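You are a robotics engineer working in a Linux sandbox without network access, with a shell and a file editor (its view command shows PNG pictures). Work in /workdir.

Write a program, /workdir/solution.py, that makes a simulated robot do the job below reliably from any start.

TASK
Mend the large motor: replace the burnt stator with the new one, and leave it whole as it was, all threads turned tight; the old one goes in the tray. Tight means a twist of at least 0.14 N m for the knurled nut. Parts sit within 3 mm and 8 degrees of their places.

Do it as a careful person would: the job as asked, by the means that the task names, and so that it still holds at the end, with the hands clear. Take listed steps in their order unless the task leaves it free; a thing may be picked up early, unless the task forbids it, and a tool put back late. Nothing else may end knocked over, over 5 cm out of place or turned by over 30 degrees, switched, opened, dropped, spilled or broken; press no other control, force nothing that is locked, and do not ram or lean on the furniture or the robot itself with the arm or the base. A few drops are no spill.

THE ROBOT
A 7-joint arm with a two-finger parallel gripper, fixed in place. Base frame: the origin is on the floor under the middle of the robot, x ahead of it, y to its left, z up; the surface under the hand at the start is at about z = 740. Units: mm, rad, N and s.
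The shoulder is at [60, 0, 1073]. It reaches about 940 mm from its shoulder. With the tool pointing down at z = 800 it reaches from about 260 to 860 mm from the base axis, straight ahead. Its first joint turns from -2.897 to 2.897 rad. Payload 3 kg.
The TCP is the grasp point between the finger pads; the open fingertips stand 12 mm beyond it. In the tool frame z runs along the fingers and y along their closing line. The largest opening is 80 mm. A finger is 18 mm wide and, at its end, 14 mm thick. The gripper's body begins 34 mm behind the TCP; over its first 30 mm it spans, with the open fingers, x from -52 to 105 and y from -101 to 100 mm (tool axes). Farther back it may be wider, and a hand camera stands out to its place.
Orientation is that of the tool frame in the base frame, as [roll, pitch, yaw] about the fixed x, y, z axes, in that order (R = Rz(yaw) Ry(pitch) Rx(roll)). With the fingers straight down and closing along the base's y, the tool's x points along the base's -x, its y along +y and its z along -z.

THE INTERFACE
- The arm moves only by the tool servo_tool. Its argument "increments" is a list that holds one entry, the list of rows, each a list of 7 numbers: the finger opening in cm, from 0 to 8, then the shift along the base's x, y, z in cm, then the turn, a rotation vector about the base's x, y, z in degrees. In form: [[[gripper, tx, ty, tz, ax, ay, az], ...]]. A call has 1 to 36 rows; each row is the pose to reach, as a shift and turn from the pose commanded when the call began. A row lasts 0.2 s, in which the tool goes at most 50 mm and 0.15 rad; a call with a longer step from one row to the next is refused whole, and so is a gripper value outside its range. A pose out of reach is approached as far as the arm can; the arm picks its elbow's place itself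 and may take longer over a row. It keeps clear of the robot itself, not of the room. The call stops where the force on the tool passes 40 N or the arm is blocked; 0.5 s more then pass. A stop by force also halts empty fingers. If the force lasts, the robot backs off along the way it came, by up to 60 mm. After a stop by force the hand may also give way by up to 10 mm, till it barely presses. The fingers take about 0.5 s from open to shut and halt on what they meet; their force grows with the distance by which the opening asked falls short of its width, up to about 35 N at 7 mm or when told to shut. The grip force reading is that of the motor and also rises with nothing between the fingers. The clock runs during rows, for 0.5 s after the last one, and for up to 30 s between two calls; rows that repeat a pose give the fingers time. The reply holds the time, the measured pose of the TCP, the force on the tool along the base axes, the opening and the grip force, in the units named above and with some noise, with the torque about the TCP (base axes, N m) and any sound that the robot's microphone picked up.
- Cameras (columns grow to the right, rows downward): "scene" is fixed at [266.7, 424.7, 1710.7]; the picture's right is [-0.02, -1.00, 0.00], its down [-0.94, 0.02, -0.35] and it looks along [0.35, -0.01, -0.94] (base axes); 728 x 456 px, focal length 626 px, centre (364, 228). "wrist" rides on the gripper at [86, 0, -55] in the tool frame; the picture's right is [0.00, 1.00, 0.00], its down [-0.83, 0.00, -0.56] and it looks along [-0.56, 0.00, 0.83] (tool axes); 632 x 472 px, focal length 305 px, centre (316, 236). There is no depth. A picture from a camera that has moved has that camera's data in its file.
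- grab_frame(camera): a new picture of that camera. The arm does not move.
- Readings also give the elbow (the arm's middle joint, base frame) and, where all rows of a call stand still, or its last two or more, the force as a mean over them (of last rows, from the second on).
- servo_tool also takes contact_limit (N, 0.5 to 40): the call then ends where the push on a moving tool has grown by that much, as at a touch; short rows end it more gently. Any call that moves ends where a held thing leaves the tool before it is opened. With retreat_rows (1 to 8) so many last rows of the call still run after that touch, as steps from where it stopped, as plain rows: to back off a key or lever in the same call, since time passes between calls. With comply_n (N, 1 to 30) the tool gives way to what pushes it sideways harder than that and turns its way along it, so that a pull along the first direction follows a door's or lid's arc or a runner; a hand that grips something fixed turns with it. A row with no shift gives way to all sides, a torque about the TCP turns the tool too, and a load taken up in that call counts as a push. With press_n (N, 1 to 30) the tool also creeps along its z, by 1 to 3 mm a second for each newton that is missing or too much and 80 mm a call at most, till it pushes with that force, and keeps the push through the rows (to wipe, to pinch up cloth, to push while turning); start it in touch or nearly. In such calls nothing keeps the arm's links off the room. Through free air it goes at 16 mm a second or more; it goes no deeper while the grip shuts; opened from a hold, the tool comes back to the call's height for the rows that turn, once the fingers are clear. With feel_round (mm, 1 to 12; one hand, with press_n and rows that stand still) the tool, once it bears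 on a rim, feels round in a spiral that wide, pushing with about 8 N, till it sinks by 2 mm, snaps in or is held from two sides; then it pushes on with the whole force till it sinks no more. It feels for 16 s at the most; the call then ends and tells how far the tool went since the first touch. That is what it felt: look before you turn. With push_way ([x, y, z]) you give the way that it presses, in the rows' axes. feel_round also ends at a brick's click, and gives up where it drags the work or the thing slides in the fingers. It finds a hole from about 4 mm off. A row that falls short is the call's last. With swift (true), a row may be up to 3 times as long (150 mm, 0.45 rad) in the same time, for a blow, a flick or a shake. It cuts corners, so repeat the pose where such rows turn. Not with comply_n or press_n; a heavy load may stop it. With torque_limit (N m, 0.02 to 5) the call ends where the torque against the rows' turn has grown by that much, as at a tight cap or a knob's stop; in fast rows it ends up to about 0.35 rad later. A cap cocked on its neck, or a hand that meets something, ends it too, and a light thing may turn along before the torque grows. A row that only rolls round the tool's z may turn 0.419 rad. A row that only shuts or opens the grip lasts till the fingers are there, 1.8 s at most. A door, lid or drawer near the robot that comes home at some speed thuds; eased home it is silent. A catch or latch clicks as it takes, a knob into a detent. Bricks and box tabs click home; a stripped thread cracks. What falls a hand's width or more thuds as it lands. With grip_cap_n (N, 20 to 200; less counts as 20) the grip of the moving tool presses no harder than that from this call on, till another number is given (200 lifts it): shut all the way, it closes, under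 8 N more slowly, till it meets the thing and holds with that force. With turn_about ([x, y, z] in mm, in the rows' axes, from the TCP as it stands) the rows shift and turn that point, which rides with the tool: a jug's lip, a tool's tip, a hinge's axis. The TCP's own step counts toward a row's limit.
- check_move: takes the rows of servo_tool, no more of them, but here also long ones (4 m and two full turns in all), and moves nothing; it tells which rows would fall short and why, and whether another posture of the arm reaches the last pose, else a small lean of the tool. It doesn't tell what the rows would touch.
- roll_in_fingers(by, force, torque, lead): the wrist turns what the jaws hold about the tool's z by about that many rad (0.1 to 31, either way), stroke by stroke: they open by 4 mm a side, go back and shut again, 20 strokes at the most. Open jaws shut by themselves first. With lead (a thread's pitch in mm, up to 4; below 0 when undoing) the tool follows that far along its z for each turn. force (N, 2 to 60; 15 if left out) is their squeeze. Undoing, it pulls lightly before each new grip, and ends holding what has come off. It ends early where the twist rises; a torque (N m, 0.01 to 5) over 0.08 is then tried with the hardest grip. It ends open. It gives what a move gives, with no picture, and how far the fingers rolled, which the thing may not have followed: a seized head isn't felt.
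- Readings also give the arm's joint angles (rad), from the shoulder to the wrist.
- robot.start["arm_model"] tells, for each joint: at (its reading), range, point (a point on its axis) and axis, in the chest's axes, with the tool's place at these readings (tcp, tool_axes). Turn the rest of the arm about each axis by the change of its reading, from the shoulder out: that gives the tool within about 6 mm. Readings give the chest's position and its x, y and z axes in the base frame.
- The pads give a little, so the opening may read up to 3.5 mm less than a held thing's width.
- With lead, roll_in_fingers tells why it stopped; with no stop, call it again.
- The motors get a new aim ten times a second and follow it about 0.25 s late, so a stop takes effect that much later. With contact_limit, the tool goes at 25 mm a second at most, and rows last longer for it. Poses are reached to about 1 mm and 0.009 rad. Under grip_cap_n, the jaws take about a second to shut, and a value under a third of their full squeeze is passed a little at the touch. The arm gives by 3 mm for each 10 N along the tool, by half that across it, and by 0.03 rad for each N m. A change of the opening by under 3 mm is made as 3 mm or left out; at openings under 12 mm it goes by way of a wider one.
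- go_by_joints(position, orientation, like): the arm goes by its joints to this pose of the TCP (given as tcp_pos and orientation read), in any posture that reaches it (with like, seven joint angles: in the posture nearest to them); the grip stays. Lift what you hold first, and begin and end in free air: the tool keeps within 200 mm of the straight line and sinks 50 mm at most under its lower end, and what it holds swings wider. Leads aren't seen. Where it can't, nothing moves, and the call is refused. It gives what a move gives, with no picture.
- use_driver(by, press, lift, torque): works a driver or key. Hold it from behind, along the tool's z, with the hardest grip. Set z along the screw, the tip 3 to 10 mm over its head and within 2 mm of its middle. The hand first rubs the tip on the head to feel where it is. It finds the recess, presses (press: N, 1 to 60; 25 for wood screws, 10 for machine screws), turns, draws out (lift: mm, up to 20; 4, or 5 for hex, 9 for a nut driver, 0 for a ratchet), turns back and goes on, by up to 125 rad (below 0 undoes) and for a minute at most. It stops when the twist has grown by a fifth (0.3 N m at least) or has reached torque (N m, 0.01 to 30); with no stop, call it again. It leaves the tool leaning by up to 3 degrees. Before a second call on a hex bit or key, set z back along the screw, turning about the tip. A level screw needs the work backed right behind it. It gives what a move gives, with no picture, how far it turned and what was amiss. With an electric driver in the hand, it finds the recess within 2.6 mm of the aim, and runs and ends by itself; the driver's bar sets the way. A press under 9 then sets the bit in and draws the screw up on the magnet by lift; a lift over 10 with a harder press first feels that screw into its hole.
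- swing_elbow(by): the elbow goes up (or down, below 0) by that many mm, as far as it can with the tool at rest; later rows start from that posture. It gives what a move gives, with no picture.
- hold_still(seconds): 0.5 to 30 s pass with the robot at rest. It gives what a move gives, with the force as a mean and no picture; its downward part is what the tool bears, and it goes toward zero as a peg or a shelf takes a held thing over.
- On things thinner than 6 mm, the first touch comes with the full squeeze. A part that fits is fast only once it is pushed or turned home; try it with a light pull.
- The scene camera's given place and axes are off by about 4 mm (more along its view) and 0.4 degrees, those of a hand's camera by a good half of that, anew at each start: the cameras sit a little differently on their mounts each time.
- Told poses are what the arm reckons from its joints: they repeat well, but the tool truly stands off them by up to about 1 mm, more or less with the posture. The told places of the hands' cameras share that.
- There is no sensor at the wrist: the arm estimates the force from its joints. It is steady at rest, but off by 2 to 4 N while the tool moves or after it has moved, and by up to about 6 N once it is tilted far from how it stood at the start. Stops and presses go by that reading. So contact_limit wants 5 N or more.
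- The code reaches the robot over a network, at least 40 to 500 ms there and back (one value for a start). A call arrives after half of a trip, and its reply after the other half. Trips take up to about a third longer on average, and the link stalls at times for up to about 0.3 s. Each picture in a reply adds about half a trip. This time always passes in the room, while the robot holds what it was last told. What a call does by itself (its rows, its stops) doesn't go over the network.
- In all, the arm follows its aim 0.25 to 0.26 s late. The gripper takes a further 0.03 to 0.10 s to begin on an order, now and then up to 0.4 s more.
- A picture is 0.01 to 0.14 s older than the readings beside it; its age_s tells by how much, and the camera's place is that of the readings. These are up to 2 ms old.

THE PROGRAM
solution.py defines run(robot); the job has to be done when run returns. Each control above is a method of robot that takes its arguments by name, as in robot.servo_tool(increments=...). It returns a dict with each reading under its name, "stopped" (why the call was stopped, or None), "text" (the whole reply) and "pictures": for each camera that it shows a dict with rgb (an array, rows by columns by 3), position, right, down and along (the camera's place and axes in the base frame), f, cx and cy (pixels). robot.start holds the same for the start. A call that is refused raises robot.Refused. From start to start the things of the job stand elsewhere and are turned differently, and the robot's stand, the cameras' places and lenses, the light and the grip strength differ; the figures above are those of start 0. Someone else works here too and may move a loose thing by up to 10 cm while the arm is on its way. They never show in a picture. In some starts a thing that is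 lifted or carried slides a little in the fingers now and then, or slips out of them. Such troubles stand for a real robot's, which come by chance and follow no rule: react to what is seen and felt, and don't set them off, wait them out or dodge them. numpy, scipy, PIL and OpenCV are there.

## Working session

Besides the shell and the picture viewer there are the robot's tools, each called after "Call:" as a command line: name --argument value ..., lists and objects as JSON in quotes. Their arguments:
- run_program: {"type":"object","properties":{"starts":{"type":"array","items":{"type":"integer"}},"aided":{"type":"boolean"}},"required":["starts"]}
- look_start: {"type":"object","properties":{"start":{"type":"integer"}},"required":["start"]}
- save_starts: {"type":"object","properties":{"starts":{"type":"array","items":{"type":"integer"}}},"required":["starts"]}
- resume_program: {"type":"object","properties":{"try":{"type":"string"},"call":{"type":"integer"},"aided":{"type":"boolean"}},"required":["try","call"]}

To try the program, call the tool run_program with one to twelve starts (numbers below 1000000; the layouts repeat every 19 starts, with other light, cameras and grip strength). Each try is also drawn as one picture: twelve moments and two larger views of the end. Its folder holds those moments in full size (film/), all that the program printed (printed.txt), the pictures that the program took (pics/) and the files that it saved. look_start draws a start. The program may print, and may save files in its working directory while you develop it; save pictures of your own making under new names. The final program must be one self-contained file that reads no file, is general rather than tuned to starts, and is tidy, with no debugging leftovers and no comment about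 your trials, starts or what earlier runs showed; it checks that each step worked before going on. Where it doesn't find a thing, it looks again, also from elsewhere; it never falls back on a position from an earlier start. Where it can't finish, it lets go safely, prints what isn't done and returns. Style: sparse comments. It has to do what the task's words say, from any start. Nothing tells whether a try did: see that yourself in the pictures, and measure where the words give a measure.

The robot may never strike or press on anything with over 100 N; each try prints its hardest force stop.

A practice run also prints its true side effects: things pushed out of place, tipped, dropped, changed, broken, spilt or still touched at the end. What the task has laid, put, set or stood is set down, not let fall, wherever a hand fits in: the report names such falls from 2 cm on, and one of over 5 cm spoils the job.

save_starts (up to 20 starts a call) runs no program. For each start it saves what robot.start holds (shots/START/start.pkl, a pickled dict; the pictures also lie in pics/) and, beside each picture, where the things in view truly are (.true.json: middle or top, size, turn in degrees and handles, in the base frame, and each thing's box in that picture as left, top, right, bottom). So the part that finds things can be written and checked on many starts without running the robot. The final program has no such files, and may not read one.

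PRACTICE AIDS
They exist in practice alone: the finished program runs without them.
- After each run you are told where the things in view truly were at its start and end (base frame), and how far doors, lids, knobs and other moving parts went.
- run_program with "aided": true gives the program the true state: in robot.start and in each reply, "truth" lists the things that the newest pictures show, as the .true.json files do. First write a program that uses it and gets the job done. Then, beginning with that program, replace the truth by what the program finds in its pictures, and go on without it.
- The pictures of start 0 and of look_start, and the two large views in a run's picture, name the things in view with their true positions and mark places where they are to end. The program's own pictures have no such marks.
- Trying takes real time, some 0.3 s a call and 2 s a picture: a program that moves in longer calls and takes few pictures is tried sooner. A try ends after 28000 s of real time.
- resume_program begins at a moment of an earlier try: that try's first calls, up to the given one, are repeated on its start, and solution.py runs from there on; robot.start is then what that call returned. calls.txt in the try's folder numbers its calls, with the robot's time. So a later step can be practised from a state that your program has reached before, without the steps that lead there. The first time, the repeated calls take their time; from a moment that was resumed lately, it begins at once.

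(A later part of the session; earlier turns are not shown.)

```bash
cd /workdir; ls; ls dev runs; cat dev/build.sh; wc -l dev/core_a.py dev/core_b.py
```

```text
dev
pics
runs
shots
solution.py
start0
dev:
build.sh
cal.pkl
cal.py
ch.sh
chaos.py
chaos2.py
core.py
core_a.py
core_b.py
crop.py
dv.py
e1.py
e2.py
e3.py
e4.py
e5.py
e6.py
fall.py
geo.py
ld.py
lg.sh
lib0.py
m1.py
m2.py
m3.py
m4.py
m5.py
m6.py
m7.py
mont.py
old_a.py
old_b.py
sm.sh
t1.py
t10.py
t2.py
t3.py
t4.py
t5.py
t6.py
t7.py
t7s.py
t8.py
t9.py
vis.py
wrap.py

runs:
002_start0
003_start0
004_start0
005_start0
006_start0
007_start0
008_start0
009_start0
010_start0
011_start0
012_start1
012_start13
012_start16
012_start4
012_start5
012_start6
012_start9
013_start0
013_start13
013_start2
013_start3
013_start6
013_start9
014_start0
014_start6
015_start0
016_start0
017_start1
017_start2
017_start3
017_start4
017_start5
017_start7
017_start8
017_start9
018_start10
018_start11
018_start12
018_start13
018_start14
018_start15
018_start16
018_start17
018_start18
018_start4
018_start6
018_start9
019_start16
019_start4
019_start8
020_start6
021_start6
022_start6
023_start6
024_start11
024_start16
024_start4
024_start7
025_start11
025_start16
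025_start4
025_start7
#!/bin/bash
# build.sh [dev]
cd /workdir; cat dev/core_a.py dev/core_b.py > dev/core.py; cp dev/core.py solution.py
[ "$1" = dev ] && cat dev/wrap.py $2 >> solution.py
python3 -c "import ast;ast.parse(open('/workdir/solution.py').read())"
  343 dev/core_a.py
  850 dev/core_b.py
 1193 total
```

```bash
cd /workdir; cat dev/core_a.py
```

```text
"""Mend the large motor: take it apart, swap the stator and put it together again.

Units are mm, rad and N. Once the motor is found, all poses are in the bench frame: its origin is on the floor
under the shaft, and the stator's tab points along -y.
"""
from contextlib import suppress
from dataclasses import dataclass

import cv2
import numpy as np
from scipy.optimize import least_squares
from scipy.spatial.transform import Rotation

TABLE, PLATE_TOP, SCREW_TOP, POST_TOP, SHAFT_TOP = 740., 746., 750.7, 764., 820.
TRAY_FLOOR, TRAY_RIM, TRAY_INSIDE = 744., 765., 50.
PITCH = 1.25
UP, FLIP = np.array([0., 0., 1.]), np.diag([1., -1., -1.])


class Mishap(Exception):
    """A step went wrong and may be tried again."""


class GiveUp(Exception):
    """The job can't be finished."""


# ---------------------------------------------------------------- geometry

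def turn(vector):
    return Rotation.from_rotvec(vector).as_matrix()


def about_z(angle):
    return turn(UP * angle)


def unit(v):
    return v / np.linalg.norm(v, axis=-1, keepdims=True)


def wrap(angle):
    return (angle + np.pi) % (2 * np.pi) - np.pi


class Pose:
    def __init__(self, at=(0, 0, 0), axes=np.eye(3)):
        self.at, self.axes = np.array(at, float), axes

    def __matmul__(self, other):
        return Pose(self.place(other.at), self.axes @ other.axes)

    def place(self, points):
        return self.at + np.asarray(points, float) @ self.axes.T

    def inverse(self):
        return Pose(-self.at @ self.axes, self.axes.T)

    def lifted(self, by):
        return Pose(self.at + by * UP, self.axes)

    def at_height(self, z):
        return self.lifted(z - self.at[2])

    def upright(self):
        return Pose(self.at, about_z(self.heading()))

    def nudged(self, by):
        return Pose(self.at + by[:3], turn(by[3:]) @ self.axes)

    def heading(self):
        return np.arctan2(self.axes[1, 0], self.axes[0, 0])

    def tilt(self):
        return np.arccos(min(abs(self.axes[2, 2]), 1))

    def fallen(self):
        """Quarter turns away from upright."""
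        return round(1 - self.axes[2, 2])


def hand(x, y, z, yaw=0.):
    """Fingers down; at yaw 0 they close along x and the camera is on the -y side."""
    return Pose((x, y, z), about_z(yaw + np.pi / 2) @ np.diag([-1., 1., -1.]))


def yaw_of(tool):
    return wrap(tool.heading() + np.pi / 2)


# ---------------------------------------------------------------- pictures

class View:
    """A picture whose camera hangs on `anchor` by `mount`: a turn and a shift in the camera's axes."""

    def __init__(self, picture, frame, anchor, mount, white):
        rgb = np.clip(np.asarray(picture['rgb'], np.float32) * (150 / white).astype(np.float32), 0, 300)
        self.soft = cv2.GaussianBlur(np.sqrt(rgb * 255), (0, 0), .6)
        self.hsv = cv2.cvtColor(cv2.GaussianBlur(rgb / 255, (0, 0), .7), cv2.COLOR_RGB2HSV)
        self.size = np.array(rgb.shape[1::-1])
        self.f, self.mid = picture['f'], np.array([picture['cx'], picture['cy']]) - .5
        self.anchor, self.told = frame.inverse().place(anchor), camera_axes(picture) @ frame.axes
        self.hang(mount)

    def hang(self, mount):
        self.axes = turn(mount[:3]) @ self.told
        self.eye = self.anchor + mount[3:] @ self.told

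    def project(self, points):
        d = (points - self.eye) @ self.axes.T
        return self.mid + self.f * d[..., :2] / np.maximum(d[..., 2:], 1.)

    def onto(self, pixel, z):
        ray = (np.asarray(pixel, float) - self.mid) / self.f @ self.axes[:2] + self.axes[2]
        return self.eye + ray * (z - self.eye[2]) / min(ray[2], -.05)

    def colour(self, hues, saturations, values=(.12, 2)):
        h, s, v = self.hsv.transpose(2, 0, 1)
        return np.uint8(((h - hues[0]) % 360 < hues[1] - hues[0]) & (saturations[0] <= s) & (s <= saturations[1])
                        & (values[0] <= v) & (v <= values[1]))

    def clutter(self):
        return ((self.hsv[..., 1] > .42) | (self.hsv[..., 2] < .3)).astype(np.uint8)

    def cover(self, points):
        """Mask of the points' convex hull."""
        hull = cv2.convexHull(np.int32(self.project(points).round()))
        return cv2.fillConvexPoly(np.zeros(self.size[::-1], np.uint8), hull, 1)

    def read(self, mask, points, outside=0):
        pixels = self.project(points).astype(np.float32)
        return cv2.remap(mask, pixels.reshape(-1, pixels.shape[-2], 2), None, cv2.INTER_NEAREST,
                         borderValue=outside).reshape(pixels.shape[:-1])

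    def blobs(self, mask, z, least, most):
        """Middles of the patches that cover so many square mm at height z."""
        _, _, stats, middles = cv2.connectedComponentsWithStats(cv2.morphologyEx(mask, cv2.MORPH_CLOSE, np.ones((5, 5))))
        found = []
        for count, middle in zip(stats[1:, cv2.CC_STAT_AREA], middles[1:]):
            if count >= 12:
                point, right, down = (self.onto(middle + d, z) for d in ((0, 0), (1, 0), (0, 1)))
                if least < count * abs(np.cross(right - point, down - point)[2]) < most:
                    found.append(point)
        return found


def camera_axes(picture):
    return np.array([picture[k] for k in ('right', 'down', 'along')], float)


def white_of(picture):
    return np.maximum(np.median(np.reshape(picture['rgb'], (-1, 3)), 0), 20)


BLUE, GREEN, RED = ((205, 240), (.48, 1)), ((120, 180), (.4, 1), (.06, 2)), ((-15, 16), (.42, 1))
YELLOW, BRASS, COPPER = ((30, 55), (.5, 1)), ((30, 64), (.3, 1)), ((14, 40), (.35, 1))
BLACK, MAT = ((0, 361), (0, .6), (0, .22)), ((190, 235), (.1, .42), (.3, 2))

# Rows of an edge model: point, tangent, outward normal, and the change of colour going outwards.
ANY, LIGHTER, REDDER = np.zeros(3), np.ones(3) / 3 ** .5, np.array([.82, -.41, -.41])


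def arc(middle, radius, first, last, change, count):
    a = np.linspace(first, last, count)
    out = np.stack([np.cos(a), np.sin(a), 0 * a], 1)
    return np.hstack([middle + radius * out, out[:, [1, 0, 2]] * [-1, 1, 1], out, np.tile(change, (count, 1))])


def ring(middle, radius, change, count=24):
    return arc(np.array(middle, float), radius, 0, 2 * np.pi * (1 - 1 / count), change, count)


def line(a, b, out, change, count):
    a, b = np.array(a, float), np.array(b, float)
    return np.hstack([np.linspace(a, b, count), np.tile(np.r_[unit(b - a), out, change], (count, 1))])


def silhouette(eye, radius, top, bottom):
    near, half = np.arctan2(eye[1], eye[0]), np.arccos(radius / max(np.hypot(*eye[:2]), radius))
    edges = [arc(z * UP, radius, near + half, near - half + 2 * np.pi, ANY, 24) if end_shows
             else arc(z * UP, radius, near - half, near + half, ANY, 16)
             for z, end_shows in ((top, eye[2] > top), (bottom, eye[2] < bottom))]
    for a in (near - half, near + half):
        out = np.array([np.cos(a), np.sin(a), 0])
        edges.append(line(radius * out + bottom * UP, radius * out + top * UP, out, ANY, 5))
    return np.vstack(edges)


def placed(edges, pose):
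    return np.hstack([pose.place(edges[:, :3]), edges[:, 3:6] @ pose.axes.T, edges[:, 6:9] @ pose.axes.T, edges[:, 9:]])


def edge_profiles(view, edges, offsets):
    """How strongly the colour changes as expected, at these pixel offsets across each edge."""
    at = view.project(edges[:, :3])
    along = unit(view.project(edges[:, :3] + .1 * edges[:, 3:6]) - at + 1e-9)
    across = along[:, ::-1] * [1, -1]
    across *= np.sign(np.sum(across * (view.project(edges[:, :3] + .1 * edges[:, 6:9]) - at), 1))[:, None]
    grid = at[:, None] + offsets[None, :, None] * across[:, None]
    step = sum(side / 2 * cv2.remap(view.soft, np.float32(grid + (.75 * side * across + k * along)[:, None]), None,
                                    cv2.INTER_LINEAR, borderMode=cv2.BORDER_REPLICATE)
               for side in (-1, 1) for k in (-.7, .7))
    change = edges[:, None, 9:]
    strength = np.where(change.any(2), np.sum(step * change, 2), np.linalg.norm(step, axis=2))
    return at, across, np.maximum(strength, 0) * np.all((at > 2) & (at < view.size - 3), 1)[:, None]


def edge_score(view, edges, slack=1.):
    strength = edge_profiles(view, edges, np.linspace(-slack, slack, 5))[2].max(1)
    return np.mean(np.minimum(strength / 30, 1))


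def match_edges(view, edges, reach):
    offsets = np.arange(-reach, reach + .01, .25)
    at, across, strength = edge_profiles(view, edges, offsets)
    best = np.argmax(strength * np.exp(-.5 * (offsets / reach) ** 2), 1)
    weight = np.clip((strength[np.arange(len(best)), best] - 5) / 15, 0, 1) * (best > 0) * (best < len(offsets) - 1)
    return at + offsets[best, None] * across, across, weight


def fit(views, shape, guess, spread, reaches=(5, 3, 2, 1.5)):
    """Adjust parameters till the edges of shape(parameters, view) lie on those in the pictures.
    Returns the parameters and the share of edge points that agree."""
    x = guess = np.array(guess, float)
    spread = np.array(spread, float)
    for reach in reaches:
        found = [match_edges(view, shape(x, view), reach) for view in views]
        seen = np.concatenate([weight for _, _, weight in found])

        def misses(p):
            gaps = []
            for view, (spots, across, _) in zip(views, found):
                points = shape(p, view)[:, :3]
                gaps.append(np.sum((view.project(points) - spots) * across, 1))
            return np.concatenate(gaps)

        for _ in range(2):
            miss = misses(x)
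            weight = np.sqrt(seen / (1 + (miss / (.35 * reach)) ** 2))
            slopes = np.stack([(misses(x + d) - miss) * weight * 1e3 for d in np.diag(spread) * 1e-3], 1)
            x = x - spread * np.linalg.lstsq(np.vstack([slopes, np.eye(len(x))]),
                                             np.r_[miss * weight, (x - guess) / spread], rcond=None)[0]
    return x, np.mean((np.abs(misses(x)) < .8) & (seen > .2))


# ---------------------------------------------------------------- parts

@dataclass(eq=False)
class Part:
    """A part's frame is in the middle of its top face. `grip` is the TCP's height in it, `seat` its z in the motor.
    `side` is the radius, top and bottom of its body; `face` and `back` are the edges on its two ends;
    `marks` are edges that tell how it is turned."""
    name: str
    radius: float
    height: float
    grip: float
    seat: float
    colour: tuple
    band: float
    side: tuple
    face: np.ndarray
    back: np.ndarray
    marks: np.ndarray = None

    @property
    def middle(self):
        return np.mean(self.side[1:]) * UP

    def hull(self, margin=0):
        return np.vstack([ring((0, 0, z), self.radius + margin, ANY)[:, :3] for z in (0, -self.height)])

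    def outline(self, pose, view):
        if self in STATORS and not pose.fallen():
            return np.vstack([self.face, self.marks])
        eye = pose.inverse().place(view.eye)
        rise = unit(eye - self.middle)[2]
        ends = [self.face] if rise > .4 else [self.back] if rise < -.4 else []
        return np.vstack([*ends, silhouette(eye, *self.side)])

    def edges(self, pose, view):
        return placed(self.outline(pose, view), pose)

    def fit(self, view, pose, spread, reaches=(5, 3, 2, 1.5)):
        outline = self.outline(pose, view)
        x, agreement = fit([view], lambda p, _: placed(outline, pose.nudged(p)), np.zeros(6), spread, reaches)
        return pose.nudged(x), agreement

    def shows(self, view, pose):
        """Share of a ring on the top face that has the part's colour."""
        return view.read(view.colour(*self.colour), pose.place(ring((0, 0, 0), self.band, ANY)[:, :3])).mean()

    def stands_out(self, view, pose):
        """Share of a band around the part that is plain and of another colour."""
        gap = cv2.distanceTransform(1 - view.cover(pose.place(self.hull())), cv2.DIST_L2, 3)
        band = (2.5 < gap) & (gap < 7)
        plain = np.linalg.norm(cv2.morphologyEx(view.soft, cv2.MORPH_GRADIENT, np.ones((3, 3))), axis=2) < 25
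        return np.sum(band & plain & (view.colour(*self.colour) == 0)) / max(band.sum(), 1)


def underside(edges, depth):
    return placed(edges, Pose(-depth * UP, FLIP))


def winding_edges():
    edges = []
    for angle in np.radians(range(0, 360, 30)):
        edges.append(placed(line((19.2, -2, -1.75), (19.2, 2, -1.75), (1, 0, 0), -REDDER, 3), Pose(axes=about_z(angle))))
        for s in (-1, 1):
            slot = line((10.5, .76 * s, -.75), (17, .76 * s, -.75), (0, s, 0), LIGHTER, 3)
            edges.append(placed(slot, Pose(axes=about_z(angle + np.pi / 12))))
    return np.vstack(edges)


TAB = np.vstack([ring((31, y, -20), 1.87, -LIGHTER, 10) for y in (-4.5, 0, 4.5)]
                + [line((27, 6.8 * s, -20), (33, 6.8 * s, -20), (0, s, 0), LIGHTER, 4) for s in (-1, 1)]
                + [line((35, -5, -20), (35, 5, -20), (1, 0, 0), LIGHTER, 5)])
TAB_POINTS = np.array([(x, y, z) for x in (16, 23, 28, 34) for y in (-6, -2, 2, 6) for z in (-21, -25)], float)
SCREWS = np.vstack([ring((x, y, SCREW_TOP), 3.15, -LIGHTER, 12) for x in (-37, 37) for y in (-34, 34)])
HOLE = ring((0, 0, 0), 4.1, LIGHTER)
SEAL = np.vstack([ring((0, 0, 0), 6.25, REDDER), ring((0, 0, 0), 9, -REDDER)])
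NEW_HUB, BURNT_HUB = (np.vstack([ring((0, 0, 0), 5.9, LIGHTER), ring((0, 0, 0), 9.65, change)])
                      for change in (REDDER, -LIGHTER))

NUT = Part('knurled nut', 14, 15, -2, 824.5, BLUE, 9, (13.95, -1.2, -11),
           HOLE, underside(np.vstack([HOLE, ring((0, 0, 0), 7.9, ANY)]), 15))
BEARING = Part('ball bearing', 11, 9, 4, 809, RED, 7.6, (10.85, 0, -9.2), SEAL, underside(SEAL, 9.2))
BELL = Part('motor bell', 25, 34, -8, 800, GREEN, 22.5, (24.7, -1.1, -34.2),
            np.vstack([HOLE, ring((0, 0, 0), 20.75, LIGHTER, 36)]), ring((0, 0, -34.2), 22.3, ANY, 36))
SLEEVE = Part('spacer sleeve', 8.3, 12, 1, 796, BRASS, 6.3, (8.2, 0, -12.1), HOLE, underside(HOLE, 12.1))
NEW = Part('new stator', 20.5, 26, 3.5, 784, COPPER, 14, (20.4, -1.75, -18.25),
           NEW_HUB, underside(NEW_HUB, 20), np.vstack([winding_edges(), TAB]))
BURNT = Part('burnt stator', 20.5, 26, 3.5, 784, BLACK, 14, NEW.side, BURNT_HUB, underside(BURNT_HUB, 20), TAB)
STATORS = (NEW, BURNT)
STATOR_REST, STATOR_LEAN = TABLE + 23.4, np.radians(10)


def lying_stator(x, y, heading, z=STATOR_REST):
    """A loose stator rests on its tab and leans away from it."""
    return Pose((x, y, z), about_z(heading) @ turn([0, -STATOR_LEAN, 0]))


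def seated(part):
    return Pose(part.seat * UP, about_z(-np.pi / 2))
```

```bash
cd /workdir; sed -n 1,430p dev/core_b.py
```

```text
# ---------------------------------------------------------------- arm

SHOULDER, NEAREST, STRETCH, WRIST_OUT, WRIST_BACK = (60, 0, 1073), 330, 719, 88, 207


class Arm:
    def __init__(self, robot):
        self.robot, self.reading, self.frame, self.opening = robot, robot.start, Pose(), 80.
        self.aim = self.tool

    @property
    def tool(self):
        axes = Rotation.from_euler('xyz', self.reading['orientation']).as_matrix()
        return self.frame.inverse() @ Pose(self.reading['tcp_pos'], axes)

    def reframe(self, pose):
        self.frame, self.aim = self.frame @ pose, pose.inverse() @ self.aim

    def rows(self, steps):
        rows = []
        for pose, opening in steps:
            shift = self.frame.axes @ (pose.at - self.aim.at)
            spin = self.frame.axes @ Rotation.from_matrix(pose.axes @ self.aim.axes.T).as_rotvec()
            rows.append([float(x) for x in (opening / 10, *shift / 10, *np.degrees(spin))])
        return rows

    def send(self, steps, **limits):
        """Run (pose, opening) steps; tells whether they were cut short."""
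        for first in range(0, len(steps), 36):
            batch = steps[first:first + 36]
            self.reading = self.robot.servo_tool(increments=[self.rows(batch)], **limits)
            self.aim, self.opening = batch[-1]
            if self.reading['stopped'] or 'out of reach' in self.reading['text'] or 'press_n' in limits:
                self.aim = self.tool
                return True
        return False

    def go(self, pose, opening=None, gently=False):
        opening = self.opening if opening is None else opening
        step = 25 if gently or opening == 0 else 40
        for _ in range(2):
            if self.send([(p, opening) for p in between(self.aim, pose, step) + [pose]]):
                raise Mishap(f"the arm stopped on its way ({self.reading['stopped'] or 'out of reach'})")
            if np.abs(self.tool.at - pose.at).max() < 1.2:
                return
            self.aim = self.tool

    def probe(self, pose, step=3., force=6):
        """Move slowly till something is touched; tells whether it was."""
        return self.send([(p, self.opening) for p in between(self.aim, pose, step) + [pose]], contact_limit=force)

    def feel_down(self, width):
        self.send([(self.aim, self.opening)] * 3, press_n=8, feel_round=width)

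    def grip(self, opening):
        self.send([(self.aim, opening)] * 3)

    def holds(self, part):
        return self.opening == 0 and -4 < self.reading['grip_width'] - 2 * part.radius < 2

    def tuck_elbow(self):
        """Take a posture that keeps the elbow a little to the left, away from the wall."""
        at, like = self.reading['tcp_pos'], list(self.reading['joint angles'])
        like[0], like[2], like[4] = np.arctan2(at[1] - SHOULDER[1], at[0] - SHOULDER[0]) + .3, -.3, 0.
        self.reading = self.robot.go_by_joints(position=at, orientation=self.reading['orientation'], like=like)
        self.aim = self.tool

    def free_elbow(self):
        """An elbow that has swung out towards the wall is raised."""
        if self.frame.inverse().place(self.reading['elbow'])[0] > 70:
            self.reading = self.robot.swing_elbow(by=300)
            self.aim = self.tool

    def overreach(self, tool):
        """How much nearer the shoulder this pose should be for the arm not to be stretched out."""
        x, y, z = (self.frame @ tool).inverse().place(SHOULDER)
        return max(np.hypot(np.hypot(x, y) - WRIST_OUT, z + WRIST_BACK) - STRETCH + 8, 0)

    def outward(self, point):
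        """From the shoulder to this point, seen from above."""
        return (point - self.frame.inverse().place(SHOULDER)) * [1, 1, 0]

    def in_range(self, tool):
        """The nearest pose where the arm is neither stretched out nor folded up."""
        out = self.outward(tool.at)
        return Pose(tool.at + unit(out) * (max(NEAREST - np.linalg.norm(out), 0) - 1.1 * self.overreach(tool)), tool.axes)


def between(a, b, step, swing=.13):
    """Evenly spaced poses from a to b; the hand never turns through its back side."""
    yaw = yaw_of(b) - yaw_of(a)
    lean = Rotation.from_matrix(about_z(-yaw) @ b.axes @ a.axes.T).as_rotvec()
    count = int(max(np.linalg.norm(b.at - a.at) / step, np.hypot(yaw, np.linalg.norm(lean)) / swing)) + 1
    return [Pose(a.at + t * (b.at - a.at), about_z(t * yaw) @ turn(t * lean) @ a.axes)
            for t in np.arange(1, count + 1) / count]


# ---------------------------------------------------------------- finding things

def floor_grid(z=TABLE):
    x, y = np.meshgrid(np.arange(-340., 340, 2), np.arange(-340., 280, 2))
    return np.stack([x, y, np.full_like(x, z)], -1)


def cell(point):
    grid = floor_grid()
    return tuple(np.clip((point - grid[0, 0])[1::-1] // 2, 0, np.array(grid.shape[:2]) - 1).astype(int))


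def clear_spot(taken, near, room, limits):
    """The place nearest to `near` that has so much room around it; x and y stay under their limits."""
    grid = floor_grid()
    lack = np.maximum(room - 2 * cv2.distanceTransform(1 - taken, cv2.DIST_L2, 5), 0)
    cost = np.linalg.norm(grid[..., :2] - near, axis=2) + 20 * lack
    cost[np.any(grid[..., :2] > limits, 2)] = np.inf
    return grid[np.unravel_index(np.argmin(cost), cost.shape)]


def find_motor_top(view):
    """The blue nut that has a green bell under it and the mat around it."""
    green, mat = view.colour(*GREEN), view.colour(*MAT)
    best, found = .7, None
    for x, y, _ in view.blobs(view.colour(*BLUE), NUT.seat - 3, 250, 1800):
        bell = view.read(green, np.stack([ring((x, y, z), 22, ANY)[:, :3] for z in (780, 790, 800)])).mean()
        around = view.read(mat, np.stack([ring((x, y, TABLE), r, ANY)[:, :3] for r in (65, 75, 90)])).mean()
        if bell > .3 and bell + around > best:
            best, found = bell + around, np.array([x, y, 0])
    return found


def find_posts(view, motor):
    """Heading of the yellow posts that flank the stator's tab."""
    points = np.stack([ring((0, 0, POST_TOP), r, ANY, 180)[:, :3] for r in range(26, 42)])
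    hits = points[view.read(view.colour(*YELLOW), motor + points) > 0]
    return np.arctan2(*hits.mean(0)[1::-1]) if len(hits) > 30 else None


def find_tray(view):
    red = cv2.morphologyEx(view.colour(*RED), cv2.MORPH_OPEN, np.ones((3, 3)))
    mask = view.read(red, floor_grid(TRAY_RIM)) & view.read(red, floor_grid(TABLE + 2))
    contours, _ = cv2.findContours(mask, cv2.RETR_EXTERNAL, cv2.CHAIN_APPROX_SIMPLE)
    for contour in sorted(contours, key=cv2.contourArea, reverse=True)[:3]:
        middle, size, angle = cv2.minAreaRect(contour * 2)
        if 95 < min(size) and max(size) < 125:
            return Pose((*(floor_grid()[0, 0, :2] + middle), TRAY_FLOOR), about_z(np.radians(angle)))
    return None


def candidates(view, part):
    area = np.pi * part.radius ** 2
    if part is BURNT:
        return view.blobs(view.colour(*BLACK), STATOR_REST - 8, .5 * area, 3 * area)
    if part is NEW:
        return view.blobs(view.colour(*COPPER), STATOR_REST, .2 * area, 1.6 * area)
    if part is BEARING:
        return view.blobs(view.colour(RED[0], (.25, 1)), TABLE + part.height, .05 * area, 1.2 * area)
    return view.blobs(view.colour(*part.colour), TABLE + part.height / 2, .5 * area, 4 * area)


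def best_shift(view, edges, pose, reach):
    steps = np.arange(-reach, reach + 1, 2)
    return max((Pose(pose.at + (x, y, 0), pose.axes) for x in steps for y in steps),
               key=lambda p: edge_score(view, placed(edges, p), 2))


def fit_standing(view, part, point, floor):
    if part in STATORS:
        top = floor + STATOR_REST - TABLE
        hub = best_shift(view, part.face, Pose((*point[:2], top)), 10)
        (x, y), _ = fit([view], lambda p, _: placed(part.face, Pose((*p, top))), hub.at[:2], (4, 4), (7, 4, 2))
        guess = max((lying_stator(x, y, a, top) for a in np.radians(range(0, 360, 3))),
                    key=lambda p: edge_score(view, placed(TAB, p), 1.5) + edge_score(view, part.edges(p, view)))
        pose, agreement = part.fit(view, guess, (2, 2, .3, .015, .015, .1), (3, 2, 1.5))
        agreement *= edge_score(view, placed(TAB, pose)) > .4
    else:
        guess = Pose((*point[:2], floor + part.height), about_z(-np.pi / 2))
        guess = best_shift(view, part.outline(guess, view), guess, .55 * part.radius)
        pose, agreement = part.fit(view, guess, (4, 4, .01, 1e-4, 1e-4, 1e-4))
    return pose, agreement * (part.shows(view, pose) > .4)


def fit_fallen(view, part, point, floor):
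    rests = [(part.radius, about_z(a) @ turn([0, np.pi / 2, 0])) for a in np.radians(range(0, 360, 15))]
    if part not in (SLEEVE, BEARING):
        rests.append((-part.middle[2], FLIP))
    fits = []
    for height, axes in rests:
        guess = Pose(view.onto(view.project(point), floor + height), axes) @ Pose(-part.middle)
        guess = best_shift(view, part.outline(guess, view), guess, .55 * part.radius)
        fits.append(part.fit(view, guess, (4, 4, .3, 1e-4, 1e-4, .2), (4, 3, 2, 1.5)))
    pose, agreement = max(fits, key=lambda found: found[1])
    if part in STATORS:
        ends = [Pose(), Pose(2 * part.middle, FLIP)] if pose.fallen() == 1 else [Pose()]
        body = view.cover(pose.place(part.hull() * [1, 1, .75]))
        dark = cv2.GaussianBlur(np.float32(view.colour(*BLACK[:2], (0, .3)) > body), (0, 0), 2)
        pose = max((pose @ end @ Pose(axes=about_z(a)) for end in ends for a in np.radians(range(0, 360, 5))),
                   key=lambda p: view.read(dark, p.place(TAB_POINTS)).sum())
    return pose, agreement


def fit_loose(view, part, point, floor):
    """Pose of a part that rests near this point, whichever way up, or None."""
    (standing, agreement), (fallen, rival) = (way(view, part, point, floor) for way in (fit_standing, fit_fallen))
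    if agreement > max(.6, rival - .1, .82 - .3 * part.stands_out(view, standing)):
        return standing
    alone = part.stands_out(view, fallen)
    return fallen if rival > (1.65 - alone if fallen.fallen() == 1 else 1 - .3 * alone) else None


def fit_on_shaft(view, part):
    """Pose of a part that sits on the shaft at any height, or None."""
    poses = [seated(part).at_height(z) for z in np.arange(part.seat - 3, SHAFT_TOP + part.height + 1, .5)]
    guess = max(poses, key=lambda p: edge_score(view, part.edges(p, view)) * (.3 + part.shows(view, p)))
    pose, agreement = part.fit(view, guess, (.1, .1, 1, 1e-4, 1e-4, .03), (2, 1.5))
    return pose if agreement > .4 and part.shows(view, pose) > .4 else None


def find_slide(view, part, tool, held):
    """How a held part has moved from where it was gripped."""
    slides = [tool @ Pose((x, 0, z), turn([0, a, 0])) @ held
              for x in (-3, 0, 3) for z in (0, 2, 4, 6, 8, 10) for a in (-.3, -.15, 0, .15, .3)]
    guess = max(slides, key=lambda p: edge_score(view, part.edges(p, view), 2))
    (still, agreement), (slid, rival) = (part.fit(view, p, (1, 1, 2, .03, .03, .03)) for p in (tool @ held, guess))
    return (tool @ held).inverse() @ (slid if rival > agreement + .1 else still)


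def on_shaft(pose, within=3):
    return pose is not None and np.hypot(*pose.at[:2]) < within


# ---------------------------------------------------------------- the job

TRAVEL = 850.
OVERVIEW = hand(-20, -130, 1000)
FRONT_VIEW = hand(-130, -240, 1000)
OUTLOOKS = (OVERVIEW, FRONT_VIEW, hand(-110, -40, 980), hand(70, -40, 980))
STROKE, LEAD = 2 * np.pi / 3, PITCH / 3
# The gripper's body as boxes in the tool frame: least x, most x, half width in y, distance behind the TCP.
BODY = np.array([(-20, 20, 101, 34), (-32, 32, 75, 44), (-52, 105, 34, 42)])
FINGERTIP, LEAFLET_SLOPE = 12, .3
HOVER, PAD = Pose((0, 0, -36)), Pose((0, 0, 8))
# How far the hand can lean, with its camera up and down, while the pads are this close to the table.
LEANS, PAD_CLEAR = np.radians([48, -32]), 11


def leaning(pad, lean=0.):
    """The hand's pose when it leans about its closing line through `pad`."""
    return pad @ Pose(axes=turn([0, lean, 0])) @ PAD.inverse()


def holds_for(part, pose):
    """Possible poses of the hand in the part's frame, each with how awkward it is."""
    if not pose.fallen():
        return [(Pose(part.grip * UP, about_z(a) @ FLIP), abs(a))
                for a in np.radians(range(-120, 121, 30 if part in STATORS else 15))]
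    on_side = pose.fallen() == 1
    above = max(3.5, FINGERTIP + 2.5 - (part.radius if on_side else -part.middle[2]))
    at = pose.place(part.middle * (.7 if on_side else 1)) + above * UP
    x, y, _ = pose.axes @ rising_side(pose.fallen())
    return [(pose.inverse() @ Pose(at, about_z(np.arctan2(y, x) + a) @ FLIP), 0)
            for a in np.radians(range(0, 360, 180 if on_side or part in STATORS else 15))]


def rising_side(quarters):
    """What goes up when a fallen part is turned: its top if it lies on its side, else a stator's tab."""
    return UP if quarters == 1 else np.array([1., 0., 0.])


def grip_pose(pose, hold, roughly):
    return (pose.upright().lifted(-3.5) if roughly else pose) @ hold


def carry_height(part):
    """Clear of the shaft, even if the part has slid down to the fingertips."""
    return max(TRAVEL, SHAFT_TOP + 16 + part.height)


class Job:
    def __init__(self, robot):
        self.robot, self.arm = robot, Arm(robot)
        wrist = robot.start['pictures']['wrist']
        self.white = white_of(wrist)
        self.mount = np.r_[0, 0, 0, camera_axes(wrist) @ (np.array(wrist['position']) - robot.start['tcp_pos'])]
        self.place = {part: seated(part) for part in (NUT, BEARING, BELL, SLEEVE, BURNT)}
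        self.carried = self.held = self.tray = self.clutter = self.mat_corner = self.view = None
        self.askew, self.attempt, self.bad_yaws = False, 0, []

    def look(self, balance=False):
        picture = self.robot.grab_frame(camera='wrist')['pictures']['wrist']
        if balance:
            self.white = white_of(picture)
        self.view = View(picture, self.arm.frame, self.arm.reading['tcp_pos'], self.mount, self.white)
        return self.view

    def look_from_above(self):
        picture = self.robot.grab_frame(camera='scene')['pictures']['scene']
        return View(picture, self.arm.frame, picture['position'], np.zeros(6), white_of(picture))

    def travel(self, pose, opening=None, height=TRAVEL):
        """Up, across and down."""
        arm = self.arm
        if np.hypot(*(pose.at - arm.aim.at)[:2]) > 12 or abs(yaw_of(pose) - yaw_of(arm.aim)) > .2:
            if arm.aim.at[2] < height - 2:
                arm.go(arm.aim.at_height(height))
            if pose.at[2] < height - 2:
                arm.go(pose.at_height(height), opening)
        arm.go(pose, opening)

    def regroup(self):
        self.travel(OVERVIEW)
        self.arm.tuck_elbow()

    # ---- getting to know the bench

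    def find_motor(self):
        arm = self.arm
        arm.reframe(arm.frame.inverse())
        start = arm.aim
        for back, yaw in ((0, 0), (120, 0), (120, .9), (160, -.9), (200, 1.5)):
            if back:
                arm.go(Pose(start.at - back * unit(start.at * [1, 1, 0]) + 40 * UP, about_z(yaw) @ start.axes))
            motor = find_motor_top(self.look_from_above())
            if motor is None:
                motor = find_motor_top(self.look())
            if motor is not None:
                break
        else:
            raise GiveUp('the motor was not found')
        arm.reframe(Pose(motor, about_z(np.arctan2(motor[1], motor[0]) - np.pi / 2)))
        arm.go(Pose(OVERVIEW.at, arm.aim.axes))
        self.regroup()
        for pose in (OVERVIEW, hand(0, -40, 950), hand(-30, -40, 950, -.8), hand(0, -40, 950, .8)):
            arm.go(pose)
            view = self.look(balance=pose is OVERVIEW)
            motor = find_motor_top(view)
            posts = None if motor is None else find_posts(view, motor)
            if posts is not None:
                arm.reframe(Pose(motor, about_z(posts + np.pi / 2)))
                return
        raise GiveUp('the motor was not recognised from close by')

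    def calibrate(self):
        """Views of the nut and the plate's screws from several sides give the motor's pose and the camera's mount."""
        views, marks = [], []
        for z, yaw in ((910, 0), (850, 1.1), (850, -1.1), (865, 0)):
            self.arm.go(hand(0, 0, z, yaw))
            view = self.look()
            near = [p for p in view.blobs(view.colour(*BLUE), NUT.seat - 5, 400, 1800) if np.hypot(*p[:2]) < 20]
            if not near:
                raise Mishap('the nut is not in view')
            pose, _ = NUT.fit(view, Pose((*near[0][:2], NUT.seat)), (4, 4, 4, 1e-4, 1e-4, 1e-4), (8, 5, 3, 2))
            views.append(view)
            marks.append(view.project(pose.at))
        spread = np.array([.005, .005, .005, 3, 3, 5])

        def misses(p):
            for view in views:
                view.hang(self.mount + p[:6])
            return np.r_[np.ravel([v.project(np.r_[p[6:], NUT.seat]) - m for v, m in zip(views, marks)]) / .3, p[:6] / spread]

        def shape(p, view):
            view.hang(self.mount + p[:6])
            motor = Pose((*p[6:8], 0), about_z(p[8]))
            return np.vstack([NUT.edges(motor.lifted(NUT.seat), view), placed(SCREWS, motor)])

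        rough = least_squares(misses, np.zeros(8), x_scale=np.r_[spread, 1, 1]).x
        heading = max(np.radians(np.arange(-15, 15, .5)),
                      key=lambda a: sum(edge_score(v, shape(np.r_[rough, a], v), 2) for v in views))
        x, agreement = fit(views, shape, np.r_[rough, heading], np.r_[2 * spread, 5, 5, .05], (5, 4, 2.5, 1.5, 1.5))
        if agreement < .6:
            raise Mishap('the views of the motor do not agree')
        self.mount = self.mount + x[:6]
        self.arm.reframe(Pose((*x[6:8], 0), about_z(x[8])))

    def survey(self):
        self.travel(OVERVIEW)
        view, grid = self.look(), floor_grid()
        self.clutter = view.read(view.clutter(), grid, outside=1)
        mat = cv2.morphologyEx(view.read(view.colour(*MAT), grid), cv2.MORPH_OPEN, np.ones((9, 9)))
        _, labels, stats, _ = cv2.connectedComponentsWithStats(mat)
        if len(stats) < 2:
            raise Mishap('the mat is not in view')
        self.mat_corner = np.percentile(grid[labels == 1 + np.argmax(stats[1:, cv2.CC_STAT_AREA])][:, :2], 99.5, axis=0)
        self.tray = find_tray(view)
        points = [p for p in self.in_reach(candidates(view, NEW)) if np.hypot(*p[:2]) > 50]
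        if points:
            self.place[NEW] = Pose(max(points, key=lambda p: fit_standing(view, NEW, p, TABLE)[1]))

    def in_reach(self, points, near=(0, 0)):
        points = [p for p in points if np.all(p[:2] < self.mat_corner + 15) and np.abs(p[:2]).max() < 330]
        return sorted(points, key=lambda p: np.hypot(*(p[:2] - near[:2])))

    def in_tray(self, point):
        return self.tray is not None and np.abs(self.tray.inverse().place(point)[:2]).max() < TRAY_INSIDE

    def seen_in_tray(self, part):
        return any(self.in_tray(point) for point in candidates(self.look(), part))

    def floor(self, point):
        return TRAY_FLOOR if self.in_tray(point) else PLATE_TOP if np.abs(point[:2]).max() < 42 else TABLE

    def check_shaft(self, part):
        self.travel(hand(0, 0, TRAVEL))
        return fit_on_shaft(self.look(), part)

    def inspect(self, part, point):
        """A close look, from another side at each attempt."""
        tool = hand(*point[:2], 875 if part in STATORS else TRAVEL, (0, .9, -.9)[self.attempt % 3]) @ Pose((25, 0, 0))
        tool.at[:2] = np.minimum(tool.at[:2], self.mat_corner - [100, 60])
        self.travel(self.arm.in_range(tool))
        view = self.look()
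        near = [p for p in self.in_reach(candidates(view, part), point) if np.hypot(*(p - point)[:2]) < 130]
        for guess in near[:4] + [np.r_[point[:2], TABLE + part.radius]]:
            pose = fit_loose(view, part, guess, self.floor(guess))
            if pose is not None:
                return pose
        return None

    def search(self, part, near):
        """Patches of the part's colour are inspected; those where the bench was bare before come first."""
        tried = []
        self.regroup()
        for outlook in OUTLOOKS:
            self.travel(self.arm.in_range(outlook))
            points = [p for p in self.in_reach(candidates(self.look(), part), near)
                      if all(np.hypot(*(p - other)[:2]) > 25 for other in tried)]
            for point in sorted(points, key=lambda p: self.clutter[cell(p)])[:3]:
                pose = self.inspect(part, point)
```

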